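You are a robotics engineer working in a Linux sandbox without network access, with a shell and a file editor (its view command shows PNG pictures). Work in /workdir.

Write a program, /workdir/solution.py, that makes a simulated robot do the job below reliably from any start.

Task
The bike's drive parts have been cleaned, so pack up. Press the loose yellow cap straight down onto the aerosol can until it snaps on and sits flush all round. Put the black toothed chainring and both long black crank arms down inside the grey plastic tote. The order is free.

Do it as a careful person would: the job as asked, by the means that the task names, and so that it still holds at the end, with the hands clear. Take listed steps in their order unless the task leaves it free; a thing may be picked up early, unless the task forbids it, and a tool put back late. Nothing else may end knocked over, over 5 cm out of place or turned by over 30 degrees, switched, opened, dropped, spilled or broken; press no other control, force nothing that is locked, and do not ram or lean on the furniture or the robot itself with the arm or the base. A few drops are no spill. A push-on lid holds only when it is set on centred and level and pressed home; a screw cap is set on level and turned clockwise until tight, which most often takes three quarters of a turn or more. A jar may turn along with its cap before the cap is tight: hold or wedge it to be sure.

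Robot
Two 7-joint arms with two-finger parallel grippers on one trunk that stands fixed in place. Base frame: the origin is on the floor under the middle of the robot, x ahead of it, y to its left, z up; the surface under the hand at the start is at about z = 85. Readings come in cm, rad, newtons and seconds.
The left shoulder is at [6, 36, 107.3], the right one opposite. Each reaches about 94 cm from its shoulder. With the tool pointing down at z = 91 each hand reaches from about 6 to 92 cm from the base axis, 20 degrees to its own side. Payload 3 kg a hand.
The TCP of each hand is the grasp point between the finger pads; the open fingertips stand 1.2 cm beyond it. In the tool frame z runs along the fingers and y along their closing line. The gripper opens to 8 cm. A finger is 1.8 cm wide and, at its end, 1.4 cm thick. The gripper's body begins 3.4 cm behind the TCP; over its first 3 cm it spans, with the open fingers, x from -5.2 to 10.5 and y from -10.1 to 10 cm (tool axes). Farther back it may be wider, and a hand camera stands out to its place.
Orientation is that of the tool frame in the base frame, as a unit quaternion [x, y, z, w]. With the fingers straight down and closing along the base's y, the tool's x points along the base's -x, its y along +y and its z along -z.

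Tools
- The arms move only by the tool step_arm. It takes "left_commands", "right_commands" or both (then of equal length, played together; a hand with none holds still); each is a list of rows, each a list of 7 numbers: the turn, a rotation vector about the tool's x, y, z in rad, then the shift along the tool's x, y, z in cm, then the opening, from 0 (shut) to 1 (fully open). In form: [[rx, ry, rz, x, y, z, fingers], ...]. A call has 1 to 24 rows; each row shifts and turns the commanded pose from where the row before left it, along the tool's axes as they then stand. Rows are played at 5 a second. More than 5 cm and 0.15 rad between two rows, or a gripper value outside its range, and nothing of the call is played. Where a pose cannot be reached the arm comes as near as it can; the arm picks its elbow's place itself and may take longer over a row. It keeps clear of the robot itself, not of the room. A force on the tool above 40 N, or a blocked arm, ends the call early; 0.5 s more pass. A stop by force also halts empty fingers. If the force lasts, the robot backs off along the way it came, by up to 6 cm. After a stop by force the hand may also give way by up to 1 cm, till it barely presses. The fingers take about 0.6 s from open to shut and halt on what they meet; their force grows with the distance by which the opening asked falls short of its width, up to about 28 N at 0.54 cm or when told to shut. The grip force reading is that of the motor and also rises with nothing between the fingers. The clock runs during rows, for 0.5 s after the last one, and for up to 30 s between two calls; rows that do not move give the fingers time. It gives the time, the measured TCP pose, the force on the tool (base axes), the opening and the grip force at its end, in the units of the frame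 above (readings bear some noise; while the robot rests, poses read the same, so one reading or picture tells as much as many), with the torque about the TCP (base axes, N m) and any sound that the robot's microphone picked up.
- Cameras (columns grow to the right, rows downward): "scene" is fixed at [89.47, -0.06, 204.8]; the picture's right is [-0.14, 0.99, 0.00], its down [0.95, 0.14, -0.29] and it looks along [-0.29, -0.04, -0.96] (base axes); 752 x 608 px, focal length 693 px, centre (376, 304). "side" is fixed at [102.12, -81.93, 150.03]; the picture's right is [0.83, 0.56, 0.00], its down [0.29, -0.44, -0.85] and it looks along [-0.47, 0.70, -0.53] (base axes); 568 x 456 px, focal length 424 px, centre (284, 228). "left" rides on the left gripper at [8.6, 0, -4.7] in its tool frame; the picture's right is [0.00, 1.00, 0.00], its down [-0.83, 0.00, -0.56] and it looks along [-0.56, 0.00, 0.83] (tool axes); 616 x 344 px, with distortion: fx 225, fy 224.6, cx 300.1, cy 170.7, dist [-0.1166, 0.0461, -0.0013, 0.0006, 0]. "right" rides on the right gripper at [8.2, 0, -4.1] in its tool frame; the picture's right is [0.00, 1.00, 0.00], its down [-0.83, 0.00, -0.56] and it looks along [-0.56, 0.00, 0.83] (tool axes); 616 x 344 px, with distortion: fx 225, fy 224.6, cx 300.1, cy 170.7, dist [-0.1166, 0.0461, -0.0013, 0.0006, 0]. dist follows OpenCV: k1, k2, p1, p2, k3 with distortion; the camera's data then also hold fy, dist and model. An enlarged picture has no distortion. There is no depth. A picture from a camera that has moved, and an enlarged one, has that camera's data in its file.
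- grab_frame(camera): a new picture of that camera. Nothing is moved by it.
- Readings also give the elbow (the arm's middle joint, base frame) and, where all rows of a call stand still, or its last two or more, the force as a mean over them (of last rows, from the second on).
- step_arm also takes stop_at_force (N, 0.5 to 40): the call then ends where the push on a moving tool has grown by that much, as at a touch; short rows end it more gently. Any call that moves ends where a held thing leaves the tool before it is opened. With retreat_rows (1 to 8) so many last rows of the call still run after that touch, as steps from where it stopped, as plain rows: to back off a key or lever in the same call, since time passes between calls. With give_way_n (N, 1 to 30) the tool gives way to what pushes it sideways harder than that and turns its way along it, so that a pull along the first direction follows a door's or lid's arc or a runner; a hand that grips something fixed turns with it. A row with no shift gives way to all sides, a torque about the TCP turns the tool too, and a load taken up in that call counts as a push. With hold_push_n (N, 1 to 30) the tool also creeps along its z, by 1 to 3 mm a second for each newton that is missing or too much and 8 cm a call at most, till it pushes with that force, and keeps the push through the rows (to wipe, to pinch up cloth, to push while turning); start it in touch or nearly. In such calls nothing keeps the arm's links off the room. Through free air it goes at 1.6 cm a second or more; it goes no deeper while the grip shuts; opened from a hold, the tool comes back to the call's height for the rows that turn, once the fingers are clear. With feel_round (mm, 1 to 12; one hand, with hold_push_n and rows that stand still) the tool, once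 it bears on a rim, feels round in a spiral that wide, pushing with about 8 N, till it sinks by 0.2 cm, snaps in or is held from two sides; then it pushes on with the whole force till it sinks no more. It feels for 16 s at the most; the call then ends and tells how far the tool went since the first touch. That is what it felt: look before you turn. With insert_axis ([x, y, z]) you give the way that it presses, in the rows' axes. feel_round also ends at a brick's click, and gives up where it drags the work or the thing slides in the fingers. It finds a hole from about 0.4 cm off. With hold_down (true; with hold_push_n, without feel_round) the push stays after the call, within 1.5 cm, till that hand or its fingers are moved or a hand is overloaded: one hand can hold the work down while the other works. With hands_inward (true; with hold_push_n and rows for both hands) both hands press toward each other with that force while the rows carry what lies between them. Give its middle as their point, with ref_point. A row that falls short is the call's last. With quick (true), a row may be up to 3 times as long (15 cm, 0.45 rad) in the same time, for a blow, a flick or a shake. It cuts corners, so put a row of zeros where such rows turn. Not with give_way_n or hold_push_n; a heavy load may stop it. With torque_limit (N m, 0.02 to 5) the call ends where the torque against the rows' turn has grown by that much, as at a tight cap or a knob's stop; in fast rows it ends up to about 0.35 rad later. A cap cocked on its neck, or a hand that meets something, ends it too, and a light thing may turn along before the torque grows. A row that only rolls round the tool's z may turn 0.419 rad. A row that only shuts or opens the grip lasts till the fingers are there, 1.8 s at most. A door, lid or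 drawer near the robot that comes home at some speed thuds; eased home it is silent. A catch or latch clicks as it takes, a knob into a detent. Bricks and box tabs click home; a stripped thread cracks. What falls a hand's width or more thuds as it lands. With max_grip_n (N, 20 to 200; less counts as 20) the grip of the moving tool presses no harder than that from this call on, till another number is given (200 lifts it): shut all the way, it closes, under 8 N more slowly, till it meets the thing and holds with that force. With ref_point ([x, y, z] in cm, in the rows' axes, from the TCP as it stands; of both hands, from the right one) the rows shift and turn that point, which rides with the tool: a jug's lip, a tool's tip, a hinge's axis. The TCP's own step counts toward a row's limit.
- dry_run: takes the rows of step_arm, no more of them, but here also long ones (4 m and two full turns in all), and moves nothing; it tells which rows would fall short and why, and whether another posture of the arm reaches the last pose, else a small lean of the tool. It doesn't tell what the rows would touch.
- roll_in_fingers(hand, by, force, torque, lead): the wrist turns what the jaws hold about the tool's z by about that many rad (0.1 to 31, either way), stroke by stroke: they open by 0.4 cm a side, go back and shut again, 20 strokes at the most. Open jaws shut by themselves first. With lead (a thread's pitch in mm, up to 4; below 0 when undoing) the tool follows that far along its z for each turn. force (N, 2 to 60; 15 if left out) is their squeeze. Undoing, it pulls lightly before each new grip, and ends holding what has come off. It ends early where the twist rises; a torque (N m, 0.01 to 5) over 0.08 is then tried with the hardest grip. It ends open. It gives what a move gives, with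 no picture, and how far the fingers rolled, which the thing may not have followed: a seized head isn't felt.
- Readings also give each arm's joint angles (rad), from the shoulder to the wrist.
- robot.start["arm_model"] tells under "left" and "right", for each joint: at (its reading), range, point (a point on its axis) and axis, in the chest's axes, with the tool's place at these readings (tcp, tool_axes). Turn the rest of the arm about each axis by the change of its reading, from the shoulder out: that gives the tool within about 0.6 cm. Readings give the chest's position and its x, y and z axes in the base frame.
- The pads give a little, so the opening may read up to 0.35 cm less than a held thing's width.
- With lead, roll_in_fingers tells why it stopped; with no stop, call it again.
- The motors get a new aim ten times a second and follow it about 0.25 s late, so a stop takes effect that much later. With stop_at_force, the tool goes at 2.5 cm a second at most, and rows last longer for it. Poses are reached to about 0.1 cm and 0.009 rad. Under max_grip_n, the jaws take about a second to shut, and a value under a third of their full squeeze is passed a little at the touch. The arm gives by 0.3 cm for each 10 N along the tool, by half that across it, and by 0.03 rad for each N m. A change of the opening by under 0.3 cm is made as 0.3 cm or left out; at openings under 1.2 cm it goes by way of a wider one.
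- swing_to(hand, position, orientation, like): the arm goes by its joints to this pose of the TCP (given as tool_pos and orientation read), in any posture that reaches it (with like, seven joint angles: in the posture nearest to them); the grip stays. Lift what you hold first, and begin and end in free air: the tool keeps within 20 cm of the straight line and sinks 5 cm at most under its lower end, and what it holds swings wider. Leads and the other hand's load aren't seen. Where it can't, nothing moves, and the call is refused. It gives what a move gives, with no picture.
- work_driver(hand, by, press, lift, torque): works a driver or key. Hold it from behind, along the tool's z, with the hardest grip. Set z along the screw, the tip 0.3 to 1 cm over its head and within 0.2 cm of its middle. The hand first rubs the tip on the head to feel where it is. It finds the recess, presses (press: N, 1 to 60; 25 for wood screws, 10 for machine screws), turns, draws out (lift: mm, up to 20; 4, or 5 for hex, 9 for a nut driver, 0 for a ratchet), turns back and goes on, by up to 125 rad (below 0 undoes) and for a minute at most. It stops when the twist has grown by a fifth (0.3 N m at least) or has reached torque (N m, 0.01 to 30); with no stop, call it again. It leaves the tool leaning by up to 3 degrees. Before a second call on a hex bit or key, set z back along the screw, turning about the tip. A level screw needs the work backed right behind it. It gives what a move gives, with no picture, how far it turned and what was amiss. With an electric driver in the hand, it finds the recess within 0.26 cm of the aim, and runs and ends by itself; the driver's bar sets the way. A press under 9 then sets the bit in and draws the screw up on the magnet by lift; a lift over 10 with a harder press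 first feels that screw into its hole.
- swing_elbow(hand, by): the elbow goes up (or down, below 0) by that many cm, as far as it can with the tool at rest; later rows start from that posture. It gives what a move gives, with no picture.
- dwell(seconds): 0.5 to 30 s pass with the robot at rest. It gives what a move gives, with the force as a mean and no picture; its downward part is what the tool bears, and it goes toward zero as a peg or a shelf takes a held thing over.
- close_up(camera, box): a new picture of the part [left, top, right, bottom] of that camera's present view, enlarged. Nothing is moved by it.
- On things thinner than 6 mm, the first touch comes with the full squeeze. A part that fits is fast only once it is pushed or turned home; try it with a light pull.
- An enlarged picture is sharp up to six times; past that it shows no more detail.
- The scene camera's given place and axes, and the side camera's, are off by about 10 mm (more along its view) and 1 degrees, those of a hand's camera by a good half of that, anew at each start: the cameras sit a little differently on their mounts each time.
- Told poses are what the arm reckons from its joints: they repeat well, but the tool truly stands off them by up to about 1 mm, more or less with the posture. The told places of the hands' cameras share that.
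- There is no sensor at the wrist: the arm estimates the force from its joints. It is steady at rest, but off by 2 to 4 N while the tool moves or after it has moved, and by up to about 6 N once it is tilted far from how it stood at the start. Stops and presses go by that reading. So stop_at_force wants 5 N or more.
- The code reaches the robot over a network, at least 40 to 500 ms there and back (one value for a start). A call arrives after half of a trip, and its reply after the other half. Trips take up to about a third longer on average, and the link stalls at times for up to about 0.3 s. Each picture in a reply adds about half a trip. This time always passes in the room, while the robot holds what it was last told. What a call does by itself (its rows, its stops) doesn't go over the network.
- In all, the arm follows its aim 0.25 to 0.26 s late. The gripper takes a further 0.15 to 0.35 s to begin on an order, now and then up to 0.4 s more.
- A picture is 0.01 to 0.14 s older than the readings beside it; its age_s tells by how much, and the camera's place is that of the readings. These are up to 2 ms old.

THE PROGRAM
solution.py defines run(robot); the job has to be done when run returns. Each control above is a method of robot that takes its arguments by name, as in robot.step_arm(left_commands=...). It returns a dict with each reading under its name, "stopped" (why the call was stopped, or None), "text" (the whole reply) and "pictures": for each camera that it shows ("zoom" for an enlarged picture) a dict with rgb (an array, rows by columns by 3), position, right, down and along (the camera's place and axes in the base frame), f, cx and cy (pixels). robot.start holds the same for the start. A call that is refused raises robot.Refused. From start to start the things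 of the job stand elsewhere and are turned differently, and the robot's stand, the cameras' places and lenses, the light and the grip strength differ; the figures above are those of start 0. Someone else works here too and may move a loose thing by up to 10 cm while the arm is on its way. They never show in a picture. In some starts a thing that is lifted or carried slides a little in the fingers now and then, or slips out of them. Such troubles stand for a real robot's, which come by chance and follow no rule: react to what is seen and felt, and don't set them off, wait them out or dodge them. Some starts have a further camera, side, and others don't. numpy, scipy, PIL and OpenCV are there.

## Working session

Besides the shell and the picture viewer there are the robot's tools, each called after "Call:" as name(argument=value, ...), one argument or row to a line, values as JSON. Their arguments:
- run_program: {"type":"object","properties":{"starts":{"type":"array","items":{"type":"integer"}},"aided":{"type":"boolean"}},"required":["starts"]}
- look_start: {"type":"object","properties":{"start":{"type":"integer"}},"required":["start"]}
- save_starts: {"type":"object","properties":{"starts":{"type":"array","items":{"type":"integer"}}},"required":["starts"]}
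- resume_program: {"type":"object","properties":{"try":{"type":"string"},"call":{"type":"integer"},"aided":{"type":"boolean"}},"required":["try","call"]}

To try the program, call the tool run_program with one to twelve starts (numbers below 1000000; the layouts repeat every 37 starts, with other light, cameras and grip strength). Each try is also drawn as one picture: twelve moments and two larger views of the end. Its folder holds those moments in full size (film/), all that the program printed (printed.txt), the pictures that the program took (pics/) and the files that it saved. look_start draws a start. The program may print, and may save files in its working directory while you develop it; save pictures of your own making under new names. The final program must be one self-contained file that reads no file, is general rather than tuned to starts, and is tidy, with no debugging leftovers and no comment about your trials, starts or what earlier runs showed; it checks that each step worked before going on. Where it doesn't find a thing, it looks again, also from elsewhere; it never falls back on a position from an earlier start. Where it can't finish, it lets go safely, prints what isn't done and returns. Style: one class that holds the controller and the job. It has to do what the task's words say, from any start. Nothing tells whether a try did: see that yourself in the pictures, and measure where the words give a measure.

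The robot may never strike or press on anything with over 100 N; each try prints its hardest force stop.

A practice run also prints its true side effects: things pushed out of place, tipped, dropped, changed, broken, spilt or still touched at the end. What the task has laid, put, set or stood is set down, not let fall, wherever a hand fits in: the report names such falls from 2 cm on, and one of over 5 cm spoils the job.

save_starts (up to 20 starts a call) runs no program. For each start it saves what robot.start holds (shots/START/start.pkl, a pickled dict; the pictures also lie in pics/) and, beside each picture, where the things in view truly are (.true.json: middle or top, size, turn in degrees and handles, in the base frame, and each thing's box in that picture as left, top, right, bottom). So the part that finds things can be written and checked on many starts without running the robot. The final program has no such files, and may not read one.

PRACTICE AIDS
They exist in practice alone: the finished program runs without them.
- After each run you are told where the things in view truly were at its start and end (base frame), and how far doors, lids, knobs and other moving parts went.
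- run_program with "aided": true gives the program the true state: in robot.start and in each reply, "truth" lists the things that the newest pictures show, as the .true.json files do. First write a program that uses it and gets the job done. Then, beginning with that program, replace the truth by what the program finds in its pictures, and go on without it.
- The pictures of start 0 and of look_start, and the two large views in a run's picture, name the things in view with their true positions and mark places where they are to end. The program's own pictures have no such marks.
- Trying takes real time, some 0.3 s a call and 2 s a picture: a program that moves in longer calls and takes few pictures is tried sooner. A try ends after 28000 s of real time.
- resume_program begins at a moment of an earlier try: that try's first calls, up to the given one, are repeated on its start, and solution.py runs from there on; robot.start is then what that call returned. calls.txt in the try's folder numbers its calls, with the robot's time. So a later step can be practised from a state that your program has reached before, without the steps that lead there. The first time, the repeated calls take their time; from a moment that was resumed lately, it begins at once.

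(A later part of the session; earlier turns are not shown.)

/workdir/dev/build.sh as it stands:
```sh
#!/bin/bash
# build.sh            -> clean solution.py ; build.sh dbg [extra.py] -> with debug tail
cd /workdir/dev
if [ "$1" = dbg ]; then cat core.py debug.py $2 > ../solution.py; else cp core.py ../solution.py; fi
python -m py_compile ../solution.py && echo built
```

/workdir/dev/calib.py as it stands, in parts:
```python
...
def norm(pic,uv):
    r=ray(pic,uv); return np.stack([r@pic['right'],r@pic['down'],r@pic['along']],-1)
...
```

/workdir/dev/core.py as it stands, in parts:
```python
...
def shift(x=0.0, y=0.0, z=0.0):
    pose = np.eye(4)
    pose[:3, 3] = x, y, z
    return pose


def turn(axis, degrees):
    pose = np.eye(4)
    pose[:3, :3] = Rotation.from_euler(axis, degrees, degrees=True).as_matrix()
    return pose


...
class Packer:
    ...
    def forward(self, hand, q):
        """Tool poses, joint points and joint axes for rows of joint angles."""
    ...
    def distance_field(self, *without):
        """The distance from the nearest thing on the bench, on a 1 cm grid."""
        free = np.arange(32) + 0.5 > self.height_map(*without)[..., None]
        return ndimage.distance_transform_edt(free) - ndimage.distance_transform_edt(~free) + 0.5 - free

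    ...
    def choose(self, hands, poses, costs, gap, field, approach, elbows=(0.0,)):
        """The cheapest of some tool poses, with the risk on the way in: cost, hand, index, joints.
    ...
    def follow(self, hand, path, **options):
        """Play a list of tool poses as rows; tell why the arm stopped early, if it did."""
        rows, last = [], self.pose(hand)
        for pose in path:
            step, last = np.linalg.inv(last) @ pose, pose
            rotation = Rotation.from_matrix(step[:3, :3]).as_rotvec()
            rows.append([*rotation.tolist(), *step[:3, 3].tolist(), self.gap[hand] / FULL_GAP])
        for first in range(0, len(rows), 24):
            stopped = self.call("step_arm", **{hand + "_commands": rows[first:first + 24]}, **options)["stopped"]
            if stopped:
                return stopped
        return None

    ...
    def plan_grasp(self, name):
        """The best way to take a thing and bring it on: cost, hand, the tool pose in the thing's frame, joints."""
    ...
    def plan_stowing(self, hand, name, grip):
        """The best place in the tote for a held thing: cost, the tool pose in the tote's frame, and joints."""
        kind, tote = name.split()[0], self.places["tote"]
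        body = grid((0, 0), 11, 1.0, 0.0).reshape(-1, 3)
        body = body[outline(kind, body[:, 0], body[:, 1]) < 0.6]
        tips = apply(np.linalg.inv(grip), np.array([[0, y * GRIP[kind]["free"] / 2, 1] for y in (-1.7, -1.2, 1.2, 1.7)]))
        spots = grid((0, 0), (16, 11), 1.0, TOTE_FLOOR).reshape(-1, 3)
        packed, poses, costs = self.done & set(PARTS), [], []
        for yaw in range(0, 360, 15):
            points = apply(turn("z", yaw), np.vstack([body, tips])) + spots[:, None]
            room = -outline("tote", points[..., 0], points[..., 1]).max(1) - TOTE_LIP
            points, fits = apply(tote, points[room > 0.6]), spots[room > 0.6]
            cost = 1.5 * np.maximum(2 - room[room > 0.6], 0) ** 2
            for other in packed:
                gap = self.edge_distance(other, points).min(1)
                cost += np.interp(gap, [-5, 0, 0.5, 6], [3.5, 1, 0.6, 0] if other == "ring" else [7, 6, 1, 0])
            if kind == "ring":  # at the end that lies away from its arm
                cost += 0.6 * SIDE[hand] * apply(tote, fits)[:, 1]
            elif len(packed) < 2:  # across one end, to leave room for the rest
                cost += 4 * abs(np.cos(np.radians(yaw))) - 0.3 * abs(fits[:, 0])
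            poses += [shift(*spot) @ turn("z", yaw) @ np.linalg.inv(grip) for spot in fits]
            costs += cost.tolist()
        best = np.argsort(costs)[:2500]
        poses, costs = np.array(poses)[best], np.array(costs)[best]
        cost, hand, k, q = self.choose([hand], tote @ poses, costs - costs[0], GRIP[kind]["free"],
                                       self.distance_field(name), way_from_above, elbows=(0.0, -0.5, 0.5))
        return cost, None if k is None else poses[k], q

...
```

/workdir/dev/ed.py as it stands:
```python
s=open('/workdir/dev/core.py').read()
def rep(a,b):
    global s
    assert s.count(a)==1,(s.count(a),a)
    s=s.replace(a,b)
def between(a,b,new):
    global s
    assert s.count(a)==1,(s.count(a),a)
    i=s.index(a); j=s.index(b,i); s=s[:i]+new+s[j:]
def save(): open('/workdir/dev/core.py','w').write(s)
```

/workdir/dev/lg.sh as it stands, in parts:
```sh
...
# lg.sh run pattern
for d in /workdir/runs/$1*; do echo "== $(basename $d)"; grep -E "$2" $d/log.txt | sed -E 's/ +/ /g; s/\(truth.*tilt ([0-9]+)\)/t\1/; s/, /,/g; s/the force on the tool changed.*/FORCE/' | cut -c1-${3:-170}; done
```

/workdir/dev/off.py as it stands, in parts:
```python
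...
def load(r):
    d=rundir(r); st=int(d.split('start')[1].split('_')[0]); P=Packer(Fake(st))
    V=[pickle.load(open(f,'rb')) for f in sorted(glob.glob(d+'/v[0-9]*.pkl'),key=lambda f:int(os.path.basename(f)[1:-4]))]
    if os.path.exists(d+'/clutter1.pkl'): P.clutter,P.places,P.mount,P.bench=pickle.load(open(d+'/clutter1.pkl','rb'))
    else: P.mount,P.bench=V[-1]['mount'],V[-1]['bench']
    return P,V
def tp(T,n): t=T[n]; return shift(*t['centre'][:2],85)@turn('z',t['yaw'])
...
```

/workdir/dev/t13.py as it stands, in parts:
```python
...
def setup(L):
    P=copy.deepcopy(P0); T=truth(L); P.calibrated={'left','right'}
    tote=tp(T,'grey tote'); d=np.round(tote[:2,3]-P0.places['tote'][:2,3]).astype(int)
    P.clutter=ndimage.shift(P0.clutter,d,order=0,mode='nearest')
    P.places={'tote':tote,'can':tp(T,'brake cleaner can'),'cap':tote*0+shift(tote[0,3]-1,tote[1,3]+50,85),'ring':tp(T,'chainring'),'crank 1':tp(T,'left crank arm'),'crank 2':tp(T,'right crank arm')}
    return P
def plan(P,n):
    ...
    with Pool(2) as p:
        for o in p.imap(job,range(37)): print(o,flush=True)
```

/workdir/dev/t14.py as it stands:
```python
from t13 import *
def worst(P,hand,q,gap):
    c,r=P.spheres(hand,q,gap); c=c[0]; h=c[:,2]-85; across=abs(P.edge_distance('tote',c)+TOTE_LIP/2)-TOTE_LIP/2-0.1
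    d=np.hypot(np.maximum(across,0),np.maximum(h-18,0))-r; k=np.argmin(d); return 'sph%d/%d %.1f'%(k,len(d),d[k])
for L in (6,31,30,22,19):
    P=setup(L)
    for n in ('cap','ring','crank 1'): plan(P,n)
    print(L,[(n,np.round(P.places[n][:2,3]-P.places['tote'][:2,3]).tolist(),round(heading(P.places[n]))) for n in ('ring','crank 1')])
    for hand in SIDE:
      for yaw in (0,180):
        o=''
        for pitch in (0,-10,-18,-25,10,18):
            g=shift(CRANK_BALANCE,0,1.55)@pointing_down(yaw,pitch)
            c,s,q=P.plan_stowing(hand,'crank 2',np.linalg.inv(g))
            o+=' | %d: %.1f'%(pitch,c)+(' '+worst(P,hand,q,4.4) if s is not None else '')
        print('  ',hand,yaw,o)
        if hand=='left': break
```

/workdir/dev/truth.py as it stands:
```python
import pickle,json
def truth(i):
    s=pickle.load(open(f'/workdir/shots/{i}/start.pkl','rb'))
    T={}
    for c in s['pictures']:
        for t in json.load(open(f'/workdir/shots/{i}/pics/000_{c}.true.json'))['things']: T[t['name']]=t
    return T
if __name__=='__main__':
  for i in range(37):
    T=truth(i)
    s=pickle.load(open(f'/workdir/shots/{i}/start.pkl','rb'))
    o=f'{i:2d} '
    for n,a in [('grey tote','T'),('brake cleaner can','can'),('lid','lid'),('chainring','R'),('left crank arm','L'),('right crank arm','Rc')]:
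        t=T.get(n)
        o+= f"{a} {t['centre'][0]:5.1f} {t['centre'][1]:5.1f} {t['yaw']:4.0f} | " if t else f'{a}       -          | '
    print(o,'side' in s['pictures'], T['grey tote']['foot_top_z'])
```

```bash
cd /workdir/dev; cat > t15.py <<'E'
from t13 import *
from t14f import worst
P=setup(0)
for n in ('cap','ring','crank 1'): print(plan(P,n))
c,h,g,q=P.plan_grasp('crank 2'); T=P.places['tote']; F=P.distance_field('crank 2')
for x,y,a in ((-1,1,180),(0,1,0),(-1,1,0),(-1,7,180),(-1,7,0),(-1,0,180),(-4,6,-135),(-2,1,180),(1,1,180)):
    pose=shift(T[0,3]+x,T[1,3]+y,85.4)@turn('z',a)@g
    for e in (0,-.5,.5):
        r=P.choose([h],[pose],[0],4.4,F,way_from_above,(e,))
        print(x,y,a,e,round(r[0],1),r[3] is not None and (np.round(r[3],2),worst(P,h,r[3],4.4)))
E
sed -n 1,4p t14.py > t14f.py; python t15.py
```

```text
cap l0.7/10>0.5
rig l0.5/0>2.7(2 -7 45)
cr1 r0.6/18>3.0(-1 7 180)
-1 1 180 0 6.8 (array([ 0.45,  0.02, -0.02,  2.61,  0.18,  0.81,  0.29]), 'sph24/43 3.4')
-1 1 180 -0.5 7.0 (array([ 1.  ,  0.02, -0.57,  2.61,  0.19,  0.81,  0.28]), 'sph24/43 3.4')
-1 1 180 0.5 7.0 (array([-0.1 ,  0.02,  0.53,  2.61,  0.17,  0.81,  0.3 ]), 'sph24/43 3.4')
0 1 0 0 inf False
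0 1 0 -0.5 inf False
0 1 0 0.5 inf False
-1 1 0 0 inf False
-1 1 0 -0.5 inf False
-1 1 0 0.5 inf False
-1 7 180 0 0.6 (array([ 0.57,  0.08, -0.02,  2.52,  0.23,  0.82,  0.38]), 'sph17/43 1.3')
-1 7 180 -0.5 0.8 (array([ 1.11,  0.1 , -0.55,  2.52,  0.29,  0.83,  0.33]), 'sph17/43 1.3')
-1 7 180 0.5 0.8 (array([0.03, 0.09, 0.52, 2.53, 0.16, 0.81, 0.42]), 'sph17/43 1.3')
-1 7 0 0 134.5 (array([ 0.27, -0.07,  0.28,  2.84, -0.96,  0.17, -1.66]), 'sph31/43 -3.4')
-1 7 0 -0.5 143.0 (array([ 0.91, -0.07, -0.38,  2.83, -1.06,  0.21, -1.59]), 'sph31/43 -3.6')
-1 7 0 0.5 inf False
-1 0 180 0 6.8 (array([ 0.42,  0.01, -0.02,  2.62,  0.17,  0.81,  0.27]), 'sph24/43 3.4')
-1 0 180 -0.5 7.0 (array([ 0.98,  0.01, -0.57,  2.62,  0.18,  0.81,  0.27]), 'sph24/43 3.4')
-1 0 180 0.5 7.0 (array([-0.13,  0.01,  0.53,  2.62,  0.16,  0.81,  0.27]), 'sph24/43 3.4')
-4 6 -135 0 2.1 (array([ 0.66,  0.03,  0.  ,  2.58, -0.05,  0.84, -0.08]), 'sph17/43 1.8')
-4 6 -135 -0.5 2.3 (array([ 1.21,  0.04, -0.54,  2.58, -0.02,  0.84, -0.1 ]), 'sph17/43 1.8')
-4 6 -135 0.5 2.3 (array([ 0.11,  0.04,  0.55,  2.58, -0.08,  0.84, -0.06]), 'sph17/43 1.8')
-2 1 180 0 6.8 (array([ 0.46, -0.01, -0.02,  2.64,  0.18,  0.8 ,  0.29]), 'sph27/43 3.5')
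-2 1 180 -0.5 7.0 (array([ 1.01, -0.01, -0.57,  2.64,  0.18,  0.8 ,  0.3 ]), 'sph27/43 3.5')
-2 1 180 0.5 7.0 (array([-0.09, -0.01,  0.53,  2.64,  0.19,  0.8 ,  0.29]), 'sph27/43 3.5')
1 1 180 0 6.8 (array([ 0.42,  0.06, -0.01,  2.55,  0.17,  0.83,  0.28]), 'sph24/43 1.4')
1 1 180 -0.5 7.0 (array([ 0.97,  0.07, -0.55,  2.55,  0.22,  0.83,  0.24]), 'sph24/43 1.4')
1 1 180 0.5 7.1 (array([-0.12,  0.07,  0.53,  2.55,  0.12,  0.82,  0.31]), 'sph24/43 1.4')
```

```bash
cd /workdir/dev; python - <<'E'
from ed import *
rep('''self.distance_field(name), way_from_above''','''self.distance_field(name, *packed), way_from_above''')
save()
E
time OMP_NUM_THREADS=1 python t13.py | cut -d'|' -f3- | sed 's/cr. //g;s/rig//' | paste - - -| cut -c1-230
```

```text
 r0.6/18>3.0(-1 7 180) | r0.6/18>3.1(0 -7 -165)	 r2.2/25>3.9(-2 8 165) | r4.1/32>3.1(-4 -9 -135)	 r0.6/18>3.0(-1 7 180) | r0.5/18>3.1(0 -7 -165)
 r0.6/18>3.0(-1 7 180) | r0.5/18>3.1(2 -8 30)	 r0.6/18>3.0(-1 7 180) | r0.9/18>3.1(0 -7 -165)	 r2.9/25>4.1(-3 10 150) | r2.3/25>2.4(-2 -9 -150)
 r0.7/18>3.0(-1 -7 180) | r0.6/18>3.1(0 4 -165)	 r0.6/18>3.0(-1 7 180) | r1.7/25>3.1(-2 -7 -150)	 r0.6/18>3.0(-1 7 180) | r0.7/18>3.1(0 -7 -165)
 r0.6/18>3.0(-1 7 180) | r0.6/18>3.1(2 -8 30)	 r0.6/18>3.0(-1 7 180) | r4.3/32>3.1(-4 -9 -135)	 r0.6/18>3.0(-1 7 180) | r1.8/19>3.1(0 -7 30)
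 r0.6/18>3.0(-1 7 180) | r0.7/18>3.1(-2 -7 -150)	 r0.6/18>3.0(-1 7 180) | r3.5/21>3.1(0 -5 0)	 r1.0/18>3.0(-1 7 180) | r4.1/21>3.1(1 -5 0)
 r0.6/18>3.0(-1 7 180) | r0.6/18>3.1(1 -7 15)	 r0.6/18>3.0(-1 7 180) | r1.3/19>3.1(0 -6 180)	 r0.6/18>3.0(-1 7 180) | r1.9/19>3.1(-1 -7 30)
 r0.6/18>3.0(-1 7 180) | r0.7/18>3.1(2 -8 30)	 r0.7/18>3.0(-1 7 180) | r0.5/18>3.1(1 -4 15)	 l0.6/18>3.0(-1 7 180) | r1.1/19>3.1(1 -9 -135)
 r1.0/18>3.0(-1 7 180) | r51.4/34>3.1 D(9 0 @-1 16) r0.6/18>3.1(-2 -7 -150)	 l1.8/18>3.0(-1 7 180) | r1.2/19>3.1(4 -8 45)	 r0.6/18>3.0(-1 7 180) | r0.5/18>3.1(1 -7 15)
 r0.6/18>3.0(-1 7 180) | r4.0/19>3.1(-2 -7 -150)	 l1.8/18>3.0(-1 7 180) | r0.5/18>3.1(2 -8 30)	 r0.6/18>3.0(-1 7 180) | r1.8/18>3.2(-2 -7 -150)
 r0.6/18>3.0(-1 7 180) | r0.5/18>3.1(0 -7 -165)	 r2.9/25>4.1(-3 10 150) | r0.5/18>2.3(-1 -6 -165)	 r0.6/18>3.0(-1 7 180) | r5.7/21>3.1(-1 -5 0)
 r0.6/18>3.0(-1 7 180) | r0.5/18>3.1(1 -7 15)	 r0.7/18>3.0(-1 7 180) | r0.5/18>3.1(1 -4 15)	 r0.6/18>3.0(-1 7 180) | r2.6/19>3.1(-1 -6 180)
 l0.6/18>3.0(-1 7 180) | r0.7/18>3.1(2 -8 30)	 r0.6/18>3.0(-1 7 180) | r3.4/21>3.1(-1 -5 15)	 r2.0/25>3.2(-2 -7 180) | r0.5/18>3.1(-2 7 30)
 r2.9/25>4.1(-3 10 150) | r0.5/18>2.1(-1 2 0)		
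real	2m18.139s
user	4m30.001s
sys	0m1.967s
```

```bash
cd /workdir/dev; python - <<'E'
from ed import *
rep('''np.interp(gap, [-5, 0, 0.5, 6], [3.5, 1, 0.6, 0] if other == "ring" else [7, 6, 1, 0])''','''np.interp(gap, [-10, 0, 0.5, 6], [6, 1, 0.6, 0] if other == "ring" else [10, 7, 1, 0])''')
save()
E
sed -i 's/p.imap(job,range(37))/p.imap(job,[int(a) for a in sys.argv[1:]] or range(37))/' t13.py
time OMP_NUM_THREADS=1 python t13.py 0 1 3 5 6 10 13 19 20 22 31 35 | cut -d'|' -f3- | sed 's/cr. //g;s/rig//' | paste - - -| cut -c1-230; ./build.sh dbg
```

```text
 r0.6/18>3.0(-1 7 180) | r0.6/18>3.8(-2 1 180)	 r2.2/25>3.9(-2 8 165) | r4.1/32>4.4(-5 -4 -120)	 r0.6/18>3.0(-1 7 180) | r0.5/18>3.3(-1 1 0)
 r2.9/25>4.1(-3 10 150) | r2.3/25>3.4(-5 -3 -120)	 r0.7/18>3.0(-1 -7 180) | r0.6/18>3.7(-2 -1 180)	 r0.6/18>3.0(-1 7 180) | r4.3/32>4.5(-6 -5 -120)
 r0.6/18>3.0(-1 7 180) | r3.5/21>3.2(-2 1 0)	 r0.7/18>3.0(-1 7 180) | r0.5/18>3.3(-1 1 0)	 l0.6/18>3.0(-1 7 180) | r1.1/19>3.8(-1 1 165)
 l1.8/18>3.0(-1 7 180) | r1.2/19>3.3(0 1 -0)	 r0.7/18>3.0(-1 7 180) | r0.5/18>3.3(-1 1 0)	 r2.0/25>3.2(-2 -7 180) | r0.5/18>3.9(2 -1 -15)
built
real	0m45.105s
user	1m27.767s
sys	0m0.868s
```

Call:
run_program(
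  starts=[10,61,53,43,57,58,40,68],
  aided=true,
)

```text
start 10: the program ran to its end; ended at 403 s after 178 calls; force stops 0; side effects: none; picture: runs/012_start10/film.png
truly, at the start (base frame, cm): brake cleaner can middle [47.2, 22.3, 93.1], turned -117.0 degrees; chainring middle [69.7, 24.0, 86.0], turned 95.0 degrees; grey tote middle [39.0, -20.0, 94.0], turned -90.0 degrees; left crank arm middle [86.9, -10.8, 86.2], turned 5.0 degrees; right crank arm middle [97.5, -32.9, 86.2], turned -1.0 degrees; lock ring middle [55.0, -48.0, 90.0], turned -90.0 degrees; lid middle [38.0, 30.0, 87.3], turned -90.0 degrees
truly, at the end (base frame, cm): brake cleaner can middle [46.9, 22.3, 93.1], turned -118.0 degrees; chainring middle [39.3, -27.9, 86.4], turned 50.0 degrees; grey tote middle [36.8, -20.3, 94.0], turned -91.0 degrees; left crank arm middle [36.1, -13.2, 86.6], turned 179.0 degrees; right crank arm middle [34.6, -19.6, 86.9], turned -166.0 degrees; lid middle [46.9, 22.3, 100.3], turned -99.0 degrees
truly, parts that move: motor spindle turns from 0 (shut) to 360 (open) degrees: -0 at the start, -0 to -0 on the way, -0 at the end; right barrel adjuster turns from 0 (shut) to 1800 (open) degrees: 0 at the start, 0 to 0 on the way, 0 at the end; left brake handle turns from 0 (shut) to 22 (open) degrees: -0 at the start, -0 to -0 on the way, -0 at the end; left barrel adjuster turns from 0 (shut) to 1800 (open) degrees: 0 at the start, 0 to 0 on the way, 0 at the end; right brake handle turns from 0 (shut) to 22 (open) degrees: -0 at the start, -0 to -0 on the way, -0 at the end
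Setback: the crank 2 has been moved
The can is capped and the parts are in the tote.

start 61: the program ran to its end; ended at 688 s after 361 calls; force stops 0; side effects: right crank was dropped, not set down; right crank arm was let fall 22 cm into its place; picture: runs/012_start61/film.png
truly, at the start (base frame, cm): brake cleaner can middle [44.5, 36.3, 93.1], turned 93.0 degrees; chainring middle [64.7, 29.0, 86.0], turned 95.0 degrees; grey tote middle [34.0, -15.0, 94.0], turned -90.0 degrees; left crank arm middle [81.9, -5.8, 86.2], turned 5.0 degrees; right crank arm middle [88.7, -29.9, 86.2], turned 1.0 degrees; left brake handle middle [58.3, -11.2, 86.2], turned to -0.0 degrees (shut 0.0, open 22.0); left brake lever middle [60.2, -4.8, 86.5], turned -90.0 degrees; left barrel adjuster middle [65.2, -3.8, 86.5], turned to 0.0 degrees (shut 0.0, open 1800.0); brake lever lead middle [59.9, -4.2, 85.5]; right brake handle middle [56.3, 0.5, 86.2], turned to -0.0 degrees (shut 0.0, open 22.0); cable band middle [68.5, -6.7, 86.3], turned -90.0 degrees; left brake plug middle [61.8, -2.4, 85.4], turned 26.0 degrees; wrapped motor power lead middle [68.7, -7.3, 86.0]; right brake lever middle [62.5, 3.0, 86.5], turned -90.0 degrees; speed sensor lead middle [69.4, -4.6, 86.0]; motor signal cable middle [69.5, -5.3, 85.8]
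truly, at the end (base frame, cm): brake cleaner can middle [44.6, 36.3, 93.1], turned 93.0 degrees; chainring middle [32.6, -23.2, 86.4], turned 47.0 degrees; grey tote middle [31.6, -15.4, 94.0], turned -93.0 degrees; left crank arm middle [31.2, -7.9, 86.6], turned 177.0 degrees; right crank arm middle [38.8, -7.4, 88.4], turned -129.0 degrees
truly, parts that move: left brake handle turns from 0 (shut) to 22 (open) degrees: -0 at the start, -0 to -0 on the way, -0 at the end; left barrel adjuster turns from 0 (shut) to 1800 (open) degrees: 0 at the start, 0 to 0 on the way, 0 at the end; right brake handle turns from 0 (shut) to 22 (open) degrees: -0 at the start, -0 to -0 on the way, -0 at the end; motor spindle turns from 0 (shut) to 360 (open) degrees: -0 at the start, -0 to -0 on the way, -0 at the end; right barrel adjuster turns from 0 (shut) to 1800 (open) degrees: 0 at the start, 0 to 0 on the way, 0 at the end; run button slides from 0 (shut) to 4 (open) mm: -0 at the start, -0 to -0 on the way, -0 at the end
Setback: stopped in row 6 (left hand): the force on the tool changed by as much as was asked; the commanded pose now lies on the row's line, as far along as the tool got
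Setback: stopped in row 5 (left hand): the force on the tool changed by as much as was asked; the commanded pose now lies on the row's line, as far along as the tool got
Setback: stopped in row 5 (left hand): the force on the tool changed by as much as was asked; the commanded pose now lies on the row's line, as far along as the tool got
Setback: stopped in row 5 (left hand): the force on the tool changed by as much as was asked; the commanded pose now lies on the row's line, as far along as the tool got
Setback: stopped in row 5 (left hand): the force on the tool changed by as much as was asked; the commanded pose now lies on the row's line, as far along as the tool got
Setback: stopped in row 5 (left hand): the force on the tool changed by as much as was asked; the commanded pose now lies on the row's line, as far along as the tool got
Setback: stopped in row 15 (right hand): the held thing left the tool; the commanded pose is now the measured one
Setback: the crank 2 is not to be seen
Setback: the crank 2 is not to be seen
Setback: the crank 2 is not to be seen
Setback: the crank 2 is not to be seen
Setback: the crank 2 is not to be seen
Not done: cap, crank 2

start 53: the program ran to its end; ended at 300 s after 146 calls; force stops 0; side effects: none; picture: runs/012_start53/film.png
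truly, at the start (base frame, cm): brake cleaner can middle [43.1, 8.4, 93.1], turned 61.0 degrees; chainring middle [62.5, 28.0, 86.0], turned 13.0 degrees; grey tote middle [39.0, -20.0, 94.0], turned -90.0 degrees; left crank arm middle [86.9, -10.8, 86.2], turned 5.0 degrees; right crank arm middle [87.0, -26.0, 86.2], turned 84.0 degrees; lid middle [38.0, 30.0, 87.3], turned -90.0 degrees; harness branch middle [57.9, 9.9, 86.9]; green harness display connector middle [57.0, 5.1, 87.6], turned -59.0 degrees; yellow-ringed harness brake connector middle [55.7, 7.8, 86.4], turned -121.0 degrees; blue-ringed harness throttle connector middle [55.9, 5.3, 86.8], turned -80.0 degrees; wiring harness middle [54.5, 8.9, 85.7], turned 163.0 degrees; harness branch middle [58.2, 9.4, 86.5]; yellow harness brake connector middle [54.9, 3.9, 86.5], turned -60.0 degrees; harness branch middle [58.3, 9.7, 85.8]; harness branch middle [58.9, 9.0, 85.9]; harness cable middle [59.0, 6.9, 85.9]
truly, at the end (base frame, cm): brake cleaner can middle [43.1, 8.3, 93.1], turned 60.0 degrees; chainring middle [41.1, -27.8, 86.4], turned -30.0 degrees; grey tote middle [39.0, -20.0, 94.0], turned -90.0 degrees; left crank arm middle [36.8, -18.7, 87.1], turned 179.0 degrees; right crank arm middle [37.5, -12.9, 86.6], turned 180.0 degrees
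truly, parts that move: motor spindle turns from 0 (shut) to 360 (open) degrees: -0 at the start, -0 to -0 on the way, -0 at the end; right barrel adjuster turns from 0 (shut) to 1800 (open) degrees: 0 at the start, 0 to 0 on the way, 0 at the end; left brake handle turns from 0 (shut) to 22 (open) degrees: -0 at the start, -0 to -0 on the way, -0 at the end; left barrel adjuster turns from 0 (shut) to 1800 (open) degrees: 0 at the start, 0 to 0 on the way, 0 at the end; right brake handle turns from 0 (shut) to 22 (open) degrees: -0 at the start, -0 to -0 on the way, -0 at the end
The can is capped and the parts are in the tote.

start 43: the program ran to its end; ended at 360 s after 160 calls; force stops 0; side effects: none; picture: runs/012_start43/film.png
truly, at the start (base frame, cm): brake cleaner can middle [42.1, 5.8, 93.1], turned 112.0 degrees; chainring middle [56.3, 22.4, 86.0], turned -89.0 degrees; grey tote middle [34.0, -25.0, 94.0], turned -90.0 degrees; left crank arm middle [81.9, -15.8, 86.2], turned 5.0 degrees; right crank arm middle [85.5, -30.1, 86.2], turned -35.0 degrees; harness branch middle [52.9, 4.9, 86.9]; harness branch middle [53.2, 4.4, 86.5]; motor spindle middle [80.7, 0.4, 94.2], turned to -0.0 degrees (shut 0.0, open 360.0); mid-drive motor middle [77.4, 1.6, 91.9], turned 90.0 degrees; harness branch middle [53.3, 4.7, 85.8]; harness branch middle [53.9, 4.0, 85.9]; green harness display connector middle [52.0, 0.1, 87.6], turned -59.0 degrees; yellow-ringed harness brake connector middle [50.7, 2.8, 86.4], turned -121.0 degrees; harness cable middle [54.0, 1.9, 85.9]; wiring harness middle [49.5, 3.9, 85.7], turned 163.0 degrees; blue-ringed harness throttle connector middle [50.9, 0.3, 86.8], turned -80.0 degrees
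truly, at the end (base frame, cm): brake cleaner can middle [42.0, 5.8, 93.1], turned 111.0 degrees; chainring middle [36.1, -17.1, 86.4], turned -120.0 degrees; grey tote middle [34.0, -25.0, 94.0], turned -90.0 degrees; left crank arm middle [32.9, -32.0, 86.6], turned 179.0 degrees; right crank arm middle [31.7, -26.3, 87.1], turned -179.0 degrees; lock ring middle [50.0, -53.0, 90.0], turned -90.0 degrees
truly, parts that move: motor spindle turns from 0 (shut) to 360 (open) degrees: -0 at the start, -0 to -0 on the way, -0 at the end; run button slides from 0 (shut) to 4 (open) mm: -0 at the start, -0 to -0 on the way, -0 at the end; right barrel adjuster turns from 0 (shut) to 1800 (open) degrees: 0 at the start, 0 to 0 on the way, 0 at the end; left barrel adjuster turns from 0 (shut) to 1800 (open) degrees: 0 at the start, 0 to 0 on the way, 0 at the end; left brake handle turns from 0 (shut) to 22 (open) degrees: -0 at the start, -0 to -0 on the way, -0 at the end; right brake handle turns from 0 (shut) to 22 (open) degrees: -0 at the start, -0 to -0 on the way, -0 at the end
Setback: the crank 2 has been moved
The can is capped and the parts are in the tote.

start 57: the program ran to its end; ended at 320 s after 146 calls; force stops 0; side effects: none; picture: runs/012_start57/film.png
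truly, at the start (base frame, cm): brake cleaner can middle [34.7, 29.4, 93.1], turned -141.0 degrees; chainring middle [64.0, 44.8, 86.0], turned 79.0 degrees; grey tote middle [34.0, -5.0, 94.0], turned -90.0 degrees; left crank arm middle [81.9, 4.2, 86.2], turned 5.0 degrees; right crank arm middle [61.9, -9.4, 86.2], turned 93.0 degrees; lid middle [33.0, 45.0, 87.3], turned -90.0 degrees
truly, at the end (base frame, cm): brake cleaner can middle [34.4, 29.3, 93.1], turned -141.0 degrees; chainring middle [35.8, -13.0, 86.4], turned 35.0 degrees; grey tote middle [34.0, -5.0, 94.0], turned -90.0 degrees; left crank arm middle [31.9, -4.6, 87.1], turned -178.0 degrees; right crank arm middle [31.5, 0.9, 86.6], turned -178.0 degrees; lid middle [34.4, 29.3, 100.3], turned -120.0 degrees
truly, parts that move: motor spindle turns from 0 (shut) to 360 (open) degrees: -0 at the start, -0 to -0 on the way, -0 at the end; right barrel adjuster turns from 0 (shut) to 1800 (open) degrees: 0 at the start, 0 to 0 on the way, 0 at the end; right brake handle turns from 0 (shut) to 22 (open) degrees: -0 at the start, -0 to -0 on the way, -0 at the end; left brake handle turns from 0 (shut) to 22 (open) degrees: -0 at the start, -0 to -0 on the way, -0 at the end; left barrel adjuster turns from 0 (shut) to 1800 (open) degrees: 0 at the start, 0 to 0 on the way, 0 at the end; charger power switch turns from 0 (shut) to 44 (open) degrees: -0 at the start, -0 to -0 on the way, -0 at the end; run button slides from 0 (shut) to 4 (open) mm: -0 at the start, -0 to -0 on the way, -0 at the end
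The can is capped and the parts are in the tote.

start 58: the program ran to its end; ended at 344 s after 163 calls; force stops 0; side effects: none; picture: runs/012_start58/film.png
truly, at the start (base frame, cm): brake cleaner can middle [31.0, 17.3, 93.1], turned 75.0 degrees; chainring middle [69.7, 29.0, 86.0], turned 95.0 degrees; grey tote middle [39.0, -15.0, 94.0], turned -90.0 degrees; left crank arm middle [86.9, -5.8, 86.2], turned 5.0 degrees; right crank arm middle [58.8, -27.1, 86.2], turned 95.0 degrees; lid middle [38.0, 35.0, 87.3], turned -90.0 degrees; harness branch middle [57.9, 14.9, 86.9]; yellow-ringed harness brake connector middle [55.7, 12.8, 86.4], turned -121.0 degrees; green harness display connector middle [57.0, 10.1, 87.6], turned -59.0 degrees; harness branch middle [58.2, 14.4, 86.5]
truly, at the end (base frame, cm): brake cleaner can middle [30.9, 17.4, 93.1], turned 75.0 degrees; chainring middle [41.0, -22.0, 86.4], turned 50.0 degrees; grey tote middle [39.0, -15.0, 94.0], turned -90.0 degrees; left crank arm middle [37.2, -14.8, 87.3], turned -177.0 degrees; right crank arm middle [37.3, -9.2, 86.6], turned 2.0 degrees
truly, parts that move: motor spindle turns from 0 (shut) to 360 (open) degrees: -0 at the start, -0 to -0 on the way, -0 at the end; right barrel adjuster turns from 0 (shut) to 1800 (open) degrees: 0 at the start, 0 to 0 on the way, 0 at the end; left brake handle turns from 0 (shut) to 22 (open) degrees: -0 at the start, -0 to -0 on the way, -0 at the end; left barrel adjuster turns from 0 (shut) to 1800 (open) degrees: 0 at the start, 0 to 0 on the way, 0 at the end; right brake handle turns from 0 (shut) to 22 (open) degrees: -0 at the start, -0 to -0 on the way, -0 at the end
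The can is capped and the parts are in the tote.

start 40: the program ran to its end; ended at 336 s after 150 calls; force stops 0; side effects: none; picture: runs/012_start40/film.png
truly, at the start (base frame, cm): brake cleaner can middle [25.6, 15.4, 93.1], turned -103.0 degrees; chainring middle [61.3, 36.5, 86.0], turned -178.0 degrees; grey tote middle [34.0, -10.0, 94.0], turned -90.0 degrees; left crank arm middle [81.9, -0.8, 86.2], turned 5.0 degrees; right crank arm middle [63.0, -24.4, 86.2], turned -25.0 degrees; left brake handle middle [58.3, -6.2, 86.2], turned to -0.0 degrees (shut 0.0, open 22.0)
truly, at the end (base frame, cm): brake cleaner can middle [25.5, 15.4, 93.1], turned -103.0 degrees; chainring middle [35.8, -17.5, 86.4], turned 122.0 degrees; grey tote middle [34.0, -10.0, 94.0], turned -90.0 degrees; left crank arm middle [32.1, -8.6, 87.0], turned 180.0 degrees; right crank arm middle [32.0, -3.0, 86.6], turned 0.0 degrees
truly, parts that move: left brake handle turns from 0 (shut) to 22 (open) degrees: -0 at the start, -0 to -0 on the way, -0 at the end; motor spindle turns from 0 (shut) to 360 (open) degrees: -0 at the start, -0 to -0 on the way, -0 at the end; right barrel adjuster turns from 0 (shut) to 1800 (open) degrees: 0 at the start, 0 to 0 on the way, 0 at the end; left barrel adjuster turns from 0 (shut) to 1800 (open) degrees: 0 at the start, 0 to 0 on the way, 0 at the end; right brake handle turns from 0 (shut) to 22 (open) degrees: -0 at the start, -0 to -0 on the way, -0 at the end
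The can is capped and the parts are in the tote.

start 68: the program ran to its end; ended at 298 s after 142 calls; force stops 0; side effects: none; picture: runs/012_start68/film.png
truly, at the start (base frame, cm): brake cleaner can middle [44.8, 12.3, 93.1], turned -119.0 degrees; chainring middle [64.7, 19.0, 86.0], turned 95.0 degrees; grey tote middle [34.0, -25.0, 94.0], turned -90.0 degrees; left crank arm middle [81.9, -15.8, 86.2], turned 5.0 degrees; right crank arm middle [66.1, -30.4, 86.2], turned -1.0 degrees
truly, at the end (base frame, cm): brake cleaner can middle [44.7, 12.7, 93.1], turned -119.0 degrees; chainring middle [36.4, -31.6, 86.4], turned 47.0 degrees; grey tote middle [34.0, -25.0, 94.0], turned -90.0 degrees; left crank arm middle [33.0, -18.0, 86.6], turned 180.0 degrees; right crank arm middle [33.2, -23.8, 87.4], turned -1.0 degrees; lock ring middle [50.0, -53.0, 90.0], turned -90.0 degrees
truly, parts that move: run button slides from 0 (shut) to 4 (open) mm: -0 at the start, -0 to -0 on the way, -0 at the end; motor spindle turns from 0 (shut) to 360 (open) degrees: -0 at the start, -0 to -0 on the way, -0 at the end; right barrel adjuster turns from 0 (shut) to 1800 (open) degrees: 0 at the start, 0 to 0 on the way, 0 at the end; left barrel adjuster turns from 0 (shut) to 1800 (open) degrees: 0 at the start, 0 to 0 on the way, 0 at the end; left brake handle turns from 0 (shut) to 22 (open) degrees: -0 at the start, -0 to -0 on the way, -0 at the end; right brake handle turns from 0 (shut) to 22 (open) degrees: -0 at the start, -0 to -0 on the way, -0 at the end
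The can is capped and the parts are in the tote.
```

```bash
cd /workdir/dev; cat > tm.py <<'E'
from off import *
# when did things move
r,name=sys.argv[1],sys.argv[2]; P,V=load(r); last=None
for n,v in enumerate(V):
    t=v['truth'].get(name)
    if t and (last is None or np.linalg.norm(np.subtract(t['centre'],last))>0.25): print('view',n,v['hand'],t['centre'],t['yaw'],t['tilt']); last=t['centre']
E
python tm.py 012_start10 'grey tote'; python tm.py 012_start61 'grey tote'; F='s/ +/ /g; s/, /,/g; s/stopped in row//; s/the force on the tool changed.*/FORCE/; s/step_arm//'; grep -n "" ../runs/012_start61/log.txt | sed -n '68,96p' | sed -E "$F" | cut -c1-170; grep -n -B22 "STOP.*left the tool" ../runs/012_start61/log.txt | sed -E "$F" | cut -c1-170
```

```text
view 0 left [39.0, -20.0, 94.0] -90.0 0
view 28 right [36.8, -20.3, 94.0] -91.0 0
view 0 left [34.0, -15.0, 94.0] -90.0 0
view 27 left [31.6, -15.4, 94.0] -93.0 0
68: 66.1 126 take cap
69: 66.1 127 choose left cost 11.79 base 1.35 at [32.3,35.1,88.16] z [-0.41,0.15,-0.9] camyaw -20 q [0.06,-0.22,0.03,2.85,-0.13,0.96,-0.16] 0.1s
70: 66.1 127 choose left cost 0.53 base 0.0 at [44.5,36.45,101.16] z [-0.44,-0.0,-0.9] camyaw 0 q [-0.01,-0.14,0.0,2.34,-0.0,1.39,-0.01] 0.1s
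71: 66.1 127 choose right cost 3.35 base 0.0 at [32.3,35.1,88.16] z [0.0,0.0,-1.0] camyaw 60 q [1.22,0.88,-0.01,1.21,0.01,1.04,0.16] 0.2s
72: 66.1 127 choose none
73: 92.8 149 #47  right {} -> [39.45,-53.1,132.74] gap 8.0 F [3.0,-1.0,0.5] 
74: 93.7 150 #48  right {} -> [38.07,-51.89,133.26] gap 8.0 F [1.8,0.3,1.0] 
75: 93.7 150 joints [0.16,-0.59,-0.41,1.89,-0.17,1.82,-1.79] like [-0.49,-0.52,-0.01,1.91,0.06,1.79,-2.06]
76: 95.6 152 #49 swing_to right {'hand': 'right'} -> [38.0,-51.98,133.01] gap 8.0 F [-1.2,1.9,1.8] 
77: 98.3 155 #50  left {} -> [38.44,32.89,112.98] gap 8.0 F [-1.8,-1.4,-0.8] 
78: 98.3 155 joints [-0.59,-0.54,0.62,2.31,0.11,1.71,-0.46] like [0.09,-0.43,0.06,2.31,-0.07,1.7,-0.21]
79:100.2 158 #51 swing_to left {'hand': 'left'} -> [38.51,32.83,113.03] gap 8.0 F [-1.8,-2.6,-1.3] 
80:101.7 159 #52  left {} -> [38.4,32.85,101.63] gap 8.0 F [-2.7,-1.8,-1.4] 
81:101.7 161 #53 view 11 left
82:101.7 161 fit_cap [33.03,34.95,87.28] tilt 0.0 misfit 0.09 ERR [0.03,-0.05] (truth [33.0,35.0,87.3] tilt 0)
83:101.7 161 find cap ([33.03,34.95],0) score 0.99 0.0 ERR [0.03,-0.05] (truth [33.0,35.0,87.3] tilt 0) 0.0s
84:106.6 166 #54  left {'stop_at_force': 10.0} -> [35.19,34.1,93.2] gap 8.0 F [-1.0,-0.1,-0.9] STOP  6 (left hand): FORCE
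85:106.6 166 SETBACK  6 (left hand): FORCE
86:106.6 166 SETBACK  6 (left hand): FORCE
87:106.6 166 recover
88:107.7 168 #55  left {} -> [36.44,33.63,96.0] gap 8.0 F [-0.2,-2.3,-1.7] 
89:109.3 170 #56  left {} -> [36.48,33.62,113.0] gap 8.0 F [-1.8,-1.6,-1.4] 
90:109.3 170 cap_can cap
91:109.3 170 take cap
92:109.3 170 choose left cost 6.62 base 0.65 at [33.03,34.95,88.16] z [-0.3,0.05,-0.95] camyaw -10 q [0.05,-0.29,0.01,2.91,-0.05,0.83,-0.08] 0.0s
93:109.3 170 choose left cost 0.53 base 0.0 at [44.5,36.45,101.16] z [-0.31,0.0,-0.95] camyaw 0 q [-0.01,-0.23,0.0,2.44,-0.0,1.24,-0.01] 0.0s
94:109.3 170 choose right cost 3.34 base 0.0 at [33.03,34.95,88.16] z [0.0,0.0,-1.0] camyaw 60 q [1.21,0.89,-0.01,1.2,0.01,1.05,0.16] 0.1s
95:109.3 170 choose none
96:110.7 171 #57  left {} -> [37.63,34.15,112.98] gap 8.0 F [-1.9,-2.1,0.2] 
257-270.6 388 choose right cost 4.44 base 2.95 at [83.87,-29.87,86.93] z [0.31,-0.08,-0.95] camyaw -178 q [0.12,0.83,-0.04,1.44,-0.14,0.56,-2.96] 0.1s
258-270.6 389 choose right cost 3.82 base 3.27 at [30.29,-15.86,87.33] z [-0.23,-0.22,-0.95] camyaw 60 q [0.69,-0.12,0.01,2.77,-0.03,0.82,-0.3] 0.8s
259-275.0 393 #133  left {} -> [37.99,51.87,133.08] gap 8.0 F [-1.1,-1.9,-1.5] 
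260-275.0 393 joints [0.18,-0.6,-0.42,1.9,-0.17,1.81,-1.78] like [-0.49,-0.52,-0.01,1.91,0.06,1.79,-2.06]
261-277.7 395 #134 swing_to left {'hand': 'left'} -> [38.02,52.04,133.02] gap 8.0 F [-1.9,-0.8,-1.2] 
262-283.2 400 #135  right {} -> [77.86,-27.02,113.29] gap 4.38 F [0.2,1.5,0.8] 
263-284.0 402 #136  right {} -> [79.24,-28.5,113.08] gap 4.38 F [0.8,2.7,0.9] 
264-284.0 402 joints [0.33,0.41,-0.26,1.46,-0.0,0.97,-3.06] like [0.15,0.4,-0.03,1.47,-0.12,0.97,-2.99]
265-285.3 404 #137 swing_to right {'hand': 'right'} -> [79.26,-28.72,112.97] gap 4.38 F [0.5,2.1,1.0] 
266-286.7 405 #138  right {} -> [79.22,-28.75,101.23] gap 4.38 F [1.5,0.9,2.6] 
267-288.4 407 #139  right {} -> [79.23,-28.75,101.19] gap 5.49 F [1.5,1.2,2.6] 
268-288.4 408 #140 view 25 right
269-288.4 408 find crank 2 ([88.55,-29.82],1) score 0.76 0.85 ERR [-0.15,0.08] 0.0 (truth [88.7,-29.9,86.2] tilt 0) 0.1s
270-293.8 413 #141  right {'stop_at_force': 10.0} -> [82.45,-29.59,90.72] gap 5.49 F [-0.9,2.3,2.4] 
271-293.8 414 #142 view 26 right
272-293.8 414 share crank 2 bench 0.0 ERR [-0.15,0.08] 0.0 (truth [88.7,-29.9,86.2] tilt 0)
273-296.3 416 #143  right {'stop_at_force': 7.0} -> [83.73,-29.89,86.95] gap 5.49 F [0.0,2.9,2.2] 
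274-298.0 418 #144  right {} -> [83.72,-29.87,86.96] gap 3.66 F [0.1,3.0,2.3] 
275-299.4 420 #145  right {} -> [83.74,-29.92,90.47] gap 3.55 F [1.1,2.3,-1.5] 
276-299.4 420 stow
277-299.4 421 choose right cost 3.83 base 3.29 at [30.34,-15.85,87.36] z [-0.23,-0.22,-0.95] camyaw 60 q [0.69,-0.12,0.01,2.77,-0.03,0.82,-0.31] 0.8s
278-302.7 426 #146  right {} -> [83.77,-30.09,113.0] gap 3.55 F [-0.2,2.4,-0.6] 
279:306.3 432 #147  right {} -> [36.11,-14.48,114.21] gap 0.0 F [1.7,0.9,0.7] STOP  15 (right hand): the held thing left the tool; the commanded pose is now the measured 
```

```bash
cd /workdir/dev; cat > t16.py <<'E'
from off import *
rows=[]
for d in sorted(glob.glob('/workdir/runs/01[1-9]*')):
    r=os.path.basename(d); P,V=load(r); prev=None
    for n,v in enumerate(V):
        if v['held'] and v['held'][1][:2]=='cr' and not V[n-1]['held']:
            h,name,grip=v['held']; tr0=V[n-1]['truth']; pl=v['places'][name]
            tn=min(('left crank arm','right crank arm'),key=lambda t:np.linalg.norm(np.array(tr0[t]['centre'][:2])-pl[:2,3]))
            tool0=pl@np.linalg.inv(grip); T0=tp(tr0,tn); loc=np.linalg.inv(T0)@tool0
            w=V[n+1] if n+1<len(V) and V[n+1]['held'] else v
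            t=w['truth'][tn]; q,gap=w['arms'][h]; tool=P.forward(h,q)[0][0]
            exp=(tool@grip@shift(z=1.2))[:3,3]
            rows.append((loc[0,3],'%s %s off %.1f z %.2f pitch %.0f roll %.0f gap %.2f tilt %s(%s) dz %.1f dxy %.1f'%(r[2:],tn[0],loc[0,3],loc[2,3],np.degrees(np.arcsin(loc[0,2])),np.degrees(np.arcsin(loc[1,2])),gap,t['tilt'],tr0[tn]['tilt'],t['centre'][2]-exp[2],np.linalg.norm(t['centre'][:2]-exp[:2]))))
rows.sort(); seen={}
for o,s in rows:
    k=(s.split()[0],s.split()[1],round(o*2)); 
    if k not in seen: print(s)
    seen[k]=1
E
python t16.py
```

```text
1_start10 r off -5.1 z 2.63 pitch 32 roll 5 gap 3.54 tilt 14(0) dz -1.6 dxy 0.3
1_start32 r off -3.7 z 2.13 pitch 25 roll -4 gap 3.46 tilt 4(0) dz -0.0 dxy 0.3
1_start42 l off -3.4 z 2.06 pitch 25 roll 5 gap 3.39 tilt 3(0) dz 0.1 dxy 0.2
1_start32 r off -2.7 z 2.11 pitch 25 roll -4 gap 3.34 tilt 2(0) dz -0.0 dxy 0.2
1_start61 r off -2.6 z 2.21 pitch 25 roll 5 gap 3.36 tilt 4(0) dz -0.5 dxy 0.3
1_start63 r off -2.6 z 1.95 pitch 10 roll -5 gap 3.36 tilt 5(0) dz -0.3 dxy 0.3
1_start14 l off -2.5 z 1.73 pitch 18 roll -0 gap 3.36 tilt 0(0) dz -0.1 dxy 0.2
1_start3 r off -2.5 z 1.49 pitch -10 roll 0 gap 3.28 tilt 5(0) dz -0.7 dxy 0.5
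1_start3 l off -2.4 z 1.48 pitch 10 roll 0 gap 3.36 tilt 0(0) dz 0.1 dxy 0.2
1_start32 l off -2.3 z 1.63 pitch -0 roll 0 gap 3.34 tilt 0(0) dz -0.0 dxy 0.0
1_start32 l off -2.2 z 1.67 pitch -0 roll -0 gap 3.34 tilt 0(0) dz -0.1 dxy 0.1
2_start58 l off -2.2 z 1.66 pitch 18 roll -0 gap 3.37 tilt 0(0) dz -0.0 dxy 0.3
1_start14 l off -2.2 z 1.68 pitch 18 roll 0 gap 3.34 tilt 0(0) dz -0.0 dxy 0.1
2_start40 r off -1.6 z 1.67 pitch -18 roll -0 gap 3.17 tilt 2(0) dz -0.7 dxy 0.5
2_start43 r off -1.6 z 1.66 pitch 18 roll -0 gap 3.25 tilt 0(0) dz -0.0 dxy 0.4
2_start53 r off -1.6 z 1.97 pitch 18 roll -5 gap 3.24 tilt 5(0) dz -0.2 dxy 0.4
1_start53 r off -1.6 z 2.00 pitch 10 roll -5 gap 3.30 tilt 1(0) dz -0.2 dxy 0.4
1_start3 r off -1.6 z 1.80 pitch -18 roll -6 gap 3.28 tilt 172(176) dz 0.1 dxy 1.3
2_start53 l off -1.6 z 1.81 pitch 18 roll -0 gap 3.32 tilt 1(0) dz -0.1 dxy 0.2
1_start53 l off -1.6 z 1.87 pitch 18 roll -0 gap 3.32 tilt 0(0) dz -0.3 dxy 0.2
2_start10 l off -1.6 z 2.02 pitch 18 roll 0 gap 3.30 tilt 1(0) dz -0.4 dxy 0.0
2_start57 r off -1.5 z 2.09 pitch 18 roll 4 gap 3.28 tilt 3(0) dz -0.2 dxy 0.3
2_start68 r off -1.5 z 1.81 pitch -18 roll 0 gap 3.24 tilt 0(0) dz 0.1 dxy 0.2
1_start42 r off -1.5 z 1.98 pitch 18 roll -5 gap 3.28 tilt 1(0) dz -0.0 dxy 0.3
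2_start10 r off -1.4 z 1.87 pitch 18 roll 0 gap 3.23 tilt 0(0) dz -0.2 dxy 0.1
1_start61 l off -1.4 z 1.86 pitch 10 roll -0 gap 3.31 tilt 0(0) dz -0.3 dxy 0.1
1_start63 l off -1.4 z 1.88 pitch 18 roll 0 gap 3.31 tilt 0(0) dz -0.1 dxy 0.1
2_start68 l off -1.4 z 1.70 pitch 18 roll 0 gap 3.29 tilt 0(0) dz 0.1 dxy 0.1
1_start10 l off -1.3 z 1.92 pitch 18 roll 0 gap 3.30 tilt 0(0) dz -0.2 dxy 0.1
2_start57 l off -1.3 z 1.79 pitch 18 roll -0 gap 3.30 tilt 0(0) dz -0.1 dxy 0.0
2_start43 l off -1.3 z 1.67 pitch 18 roll 0 gap 3.29 tilt 0(0) dz -0.0 dxy 0.1
2_start40 l off -1.2 z 1.70 pitch 18 roll 0 gap 3.28 tilt 1(0) dz 0.1 dxy 0.0
1_start61 l off -1.2 z 1.84 pitch 10 roll -0 gap 3.30 tilt 0(0) dz -0.3 dxy 0.1
2_start61 l off -1.1 z 1.72 pitch 18 roll -0 gap 3.30 tilt 0(0) dz -0.0 dxy 0.2
1_start42 r off -0.6 z 1.95 pitch 18 roll -4 gap 3.20 tilt 1(0) dz 0.1 dxy 0.3
1_start3 r off -0.4 z 1.77 pitch -10 roll -5 gap 3.16 tilt 178(176) dz -0.1 dxy 0.1
1_start14 r off 0.3 z 2.02 pitch -25 roll 5 gap 3.08 tilt 3(0) dz -0.0 dxy 0.3
2_start58 r off 0.5 z 1.93 pitch -18 roll -5 gap 3.10 tilt 4(0) dz -0.1 dxy 0.3
```

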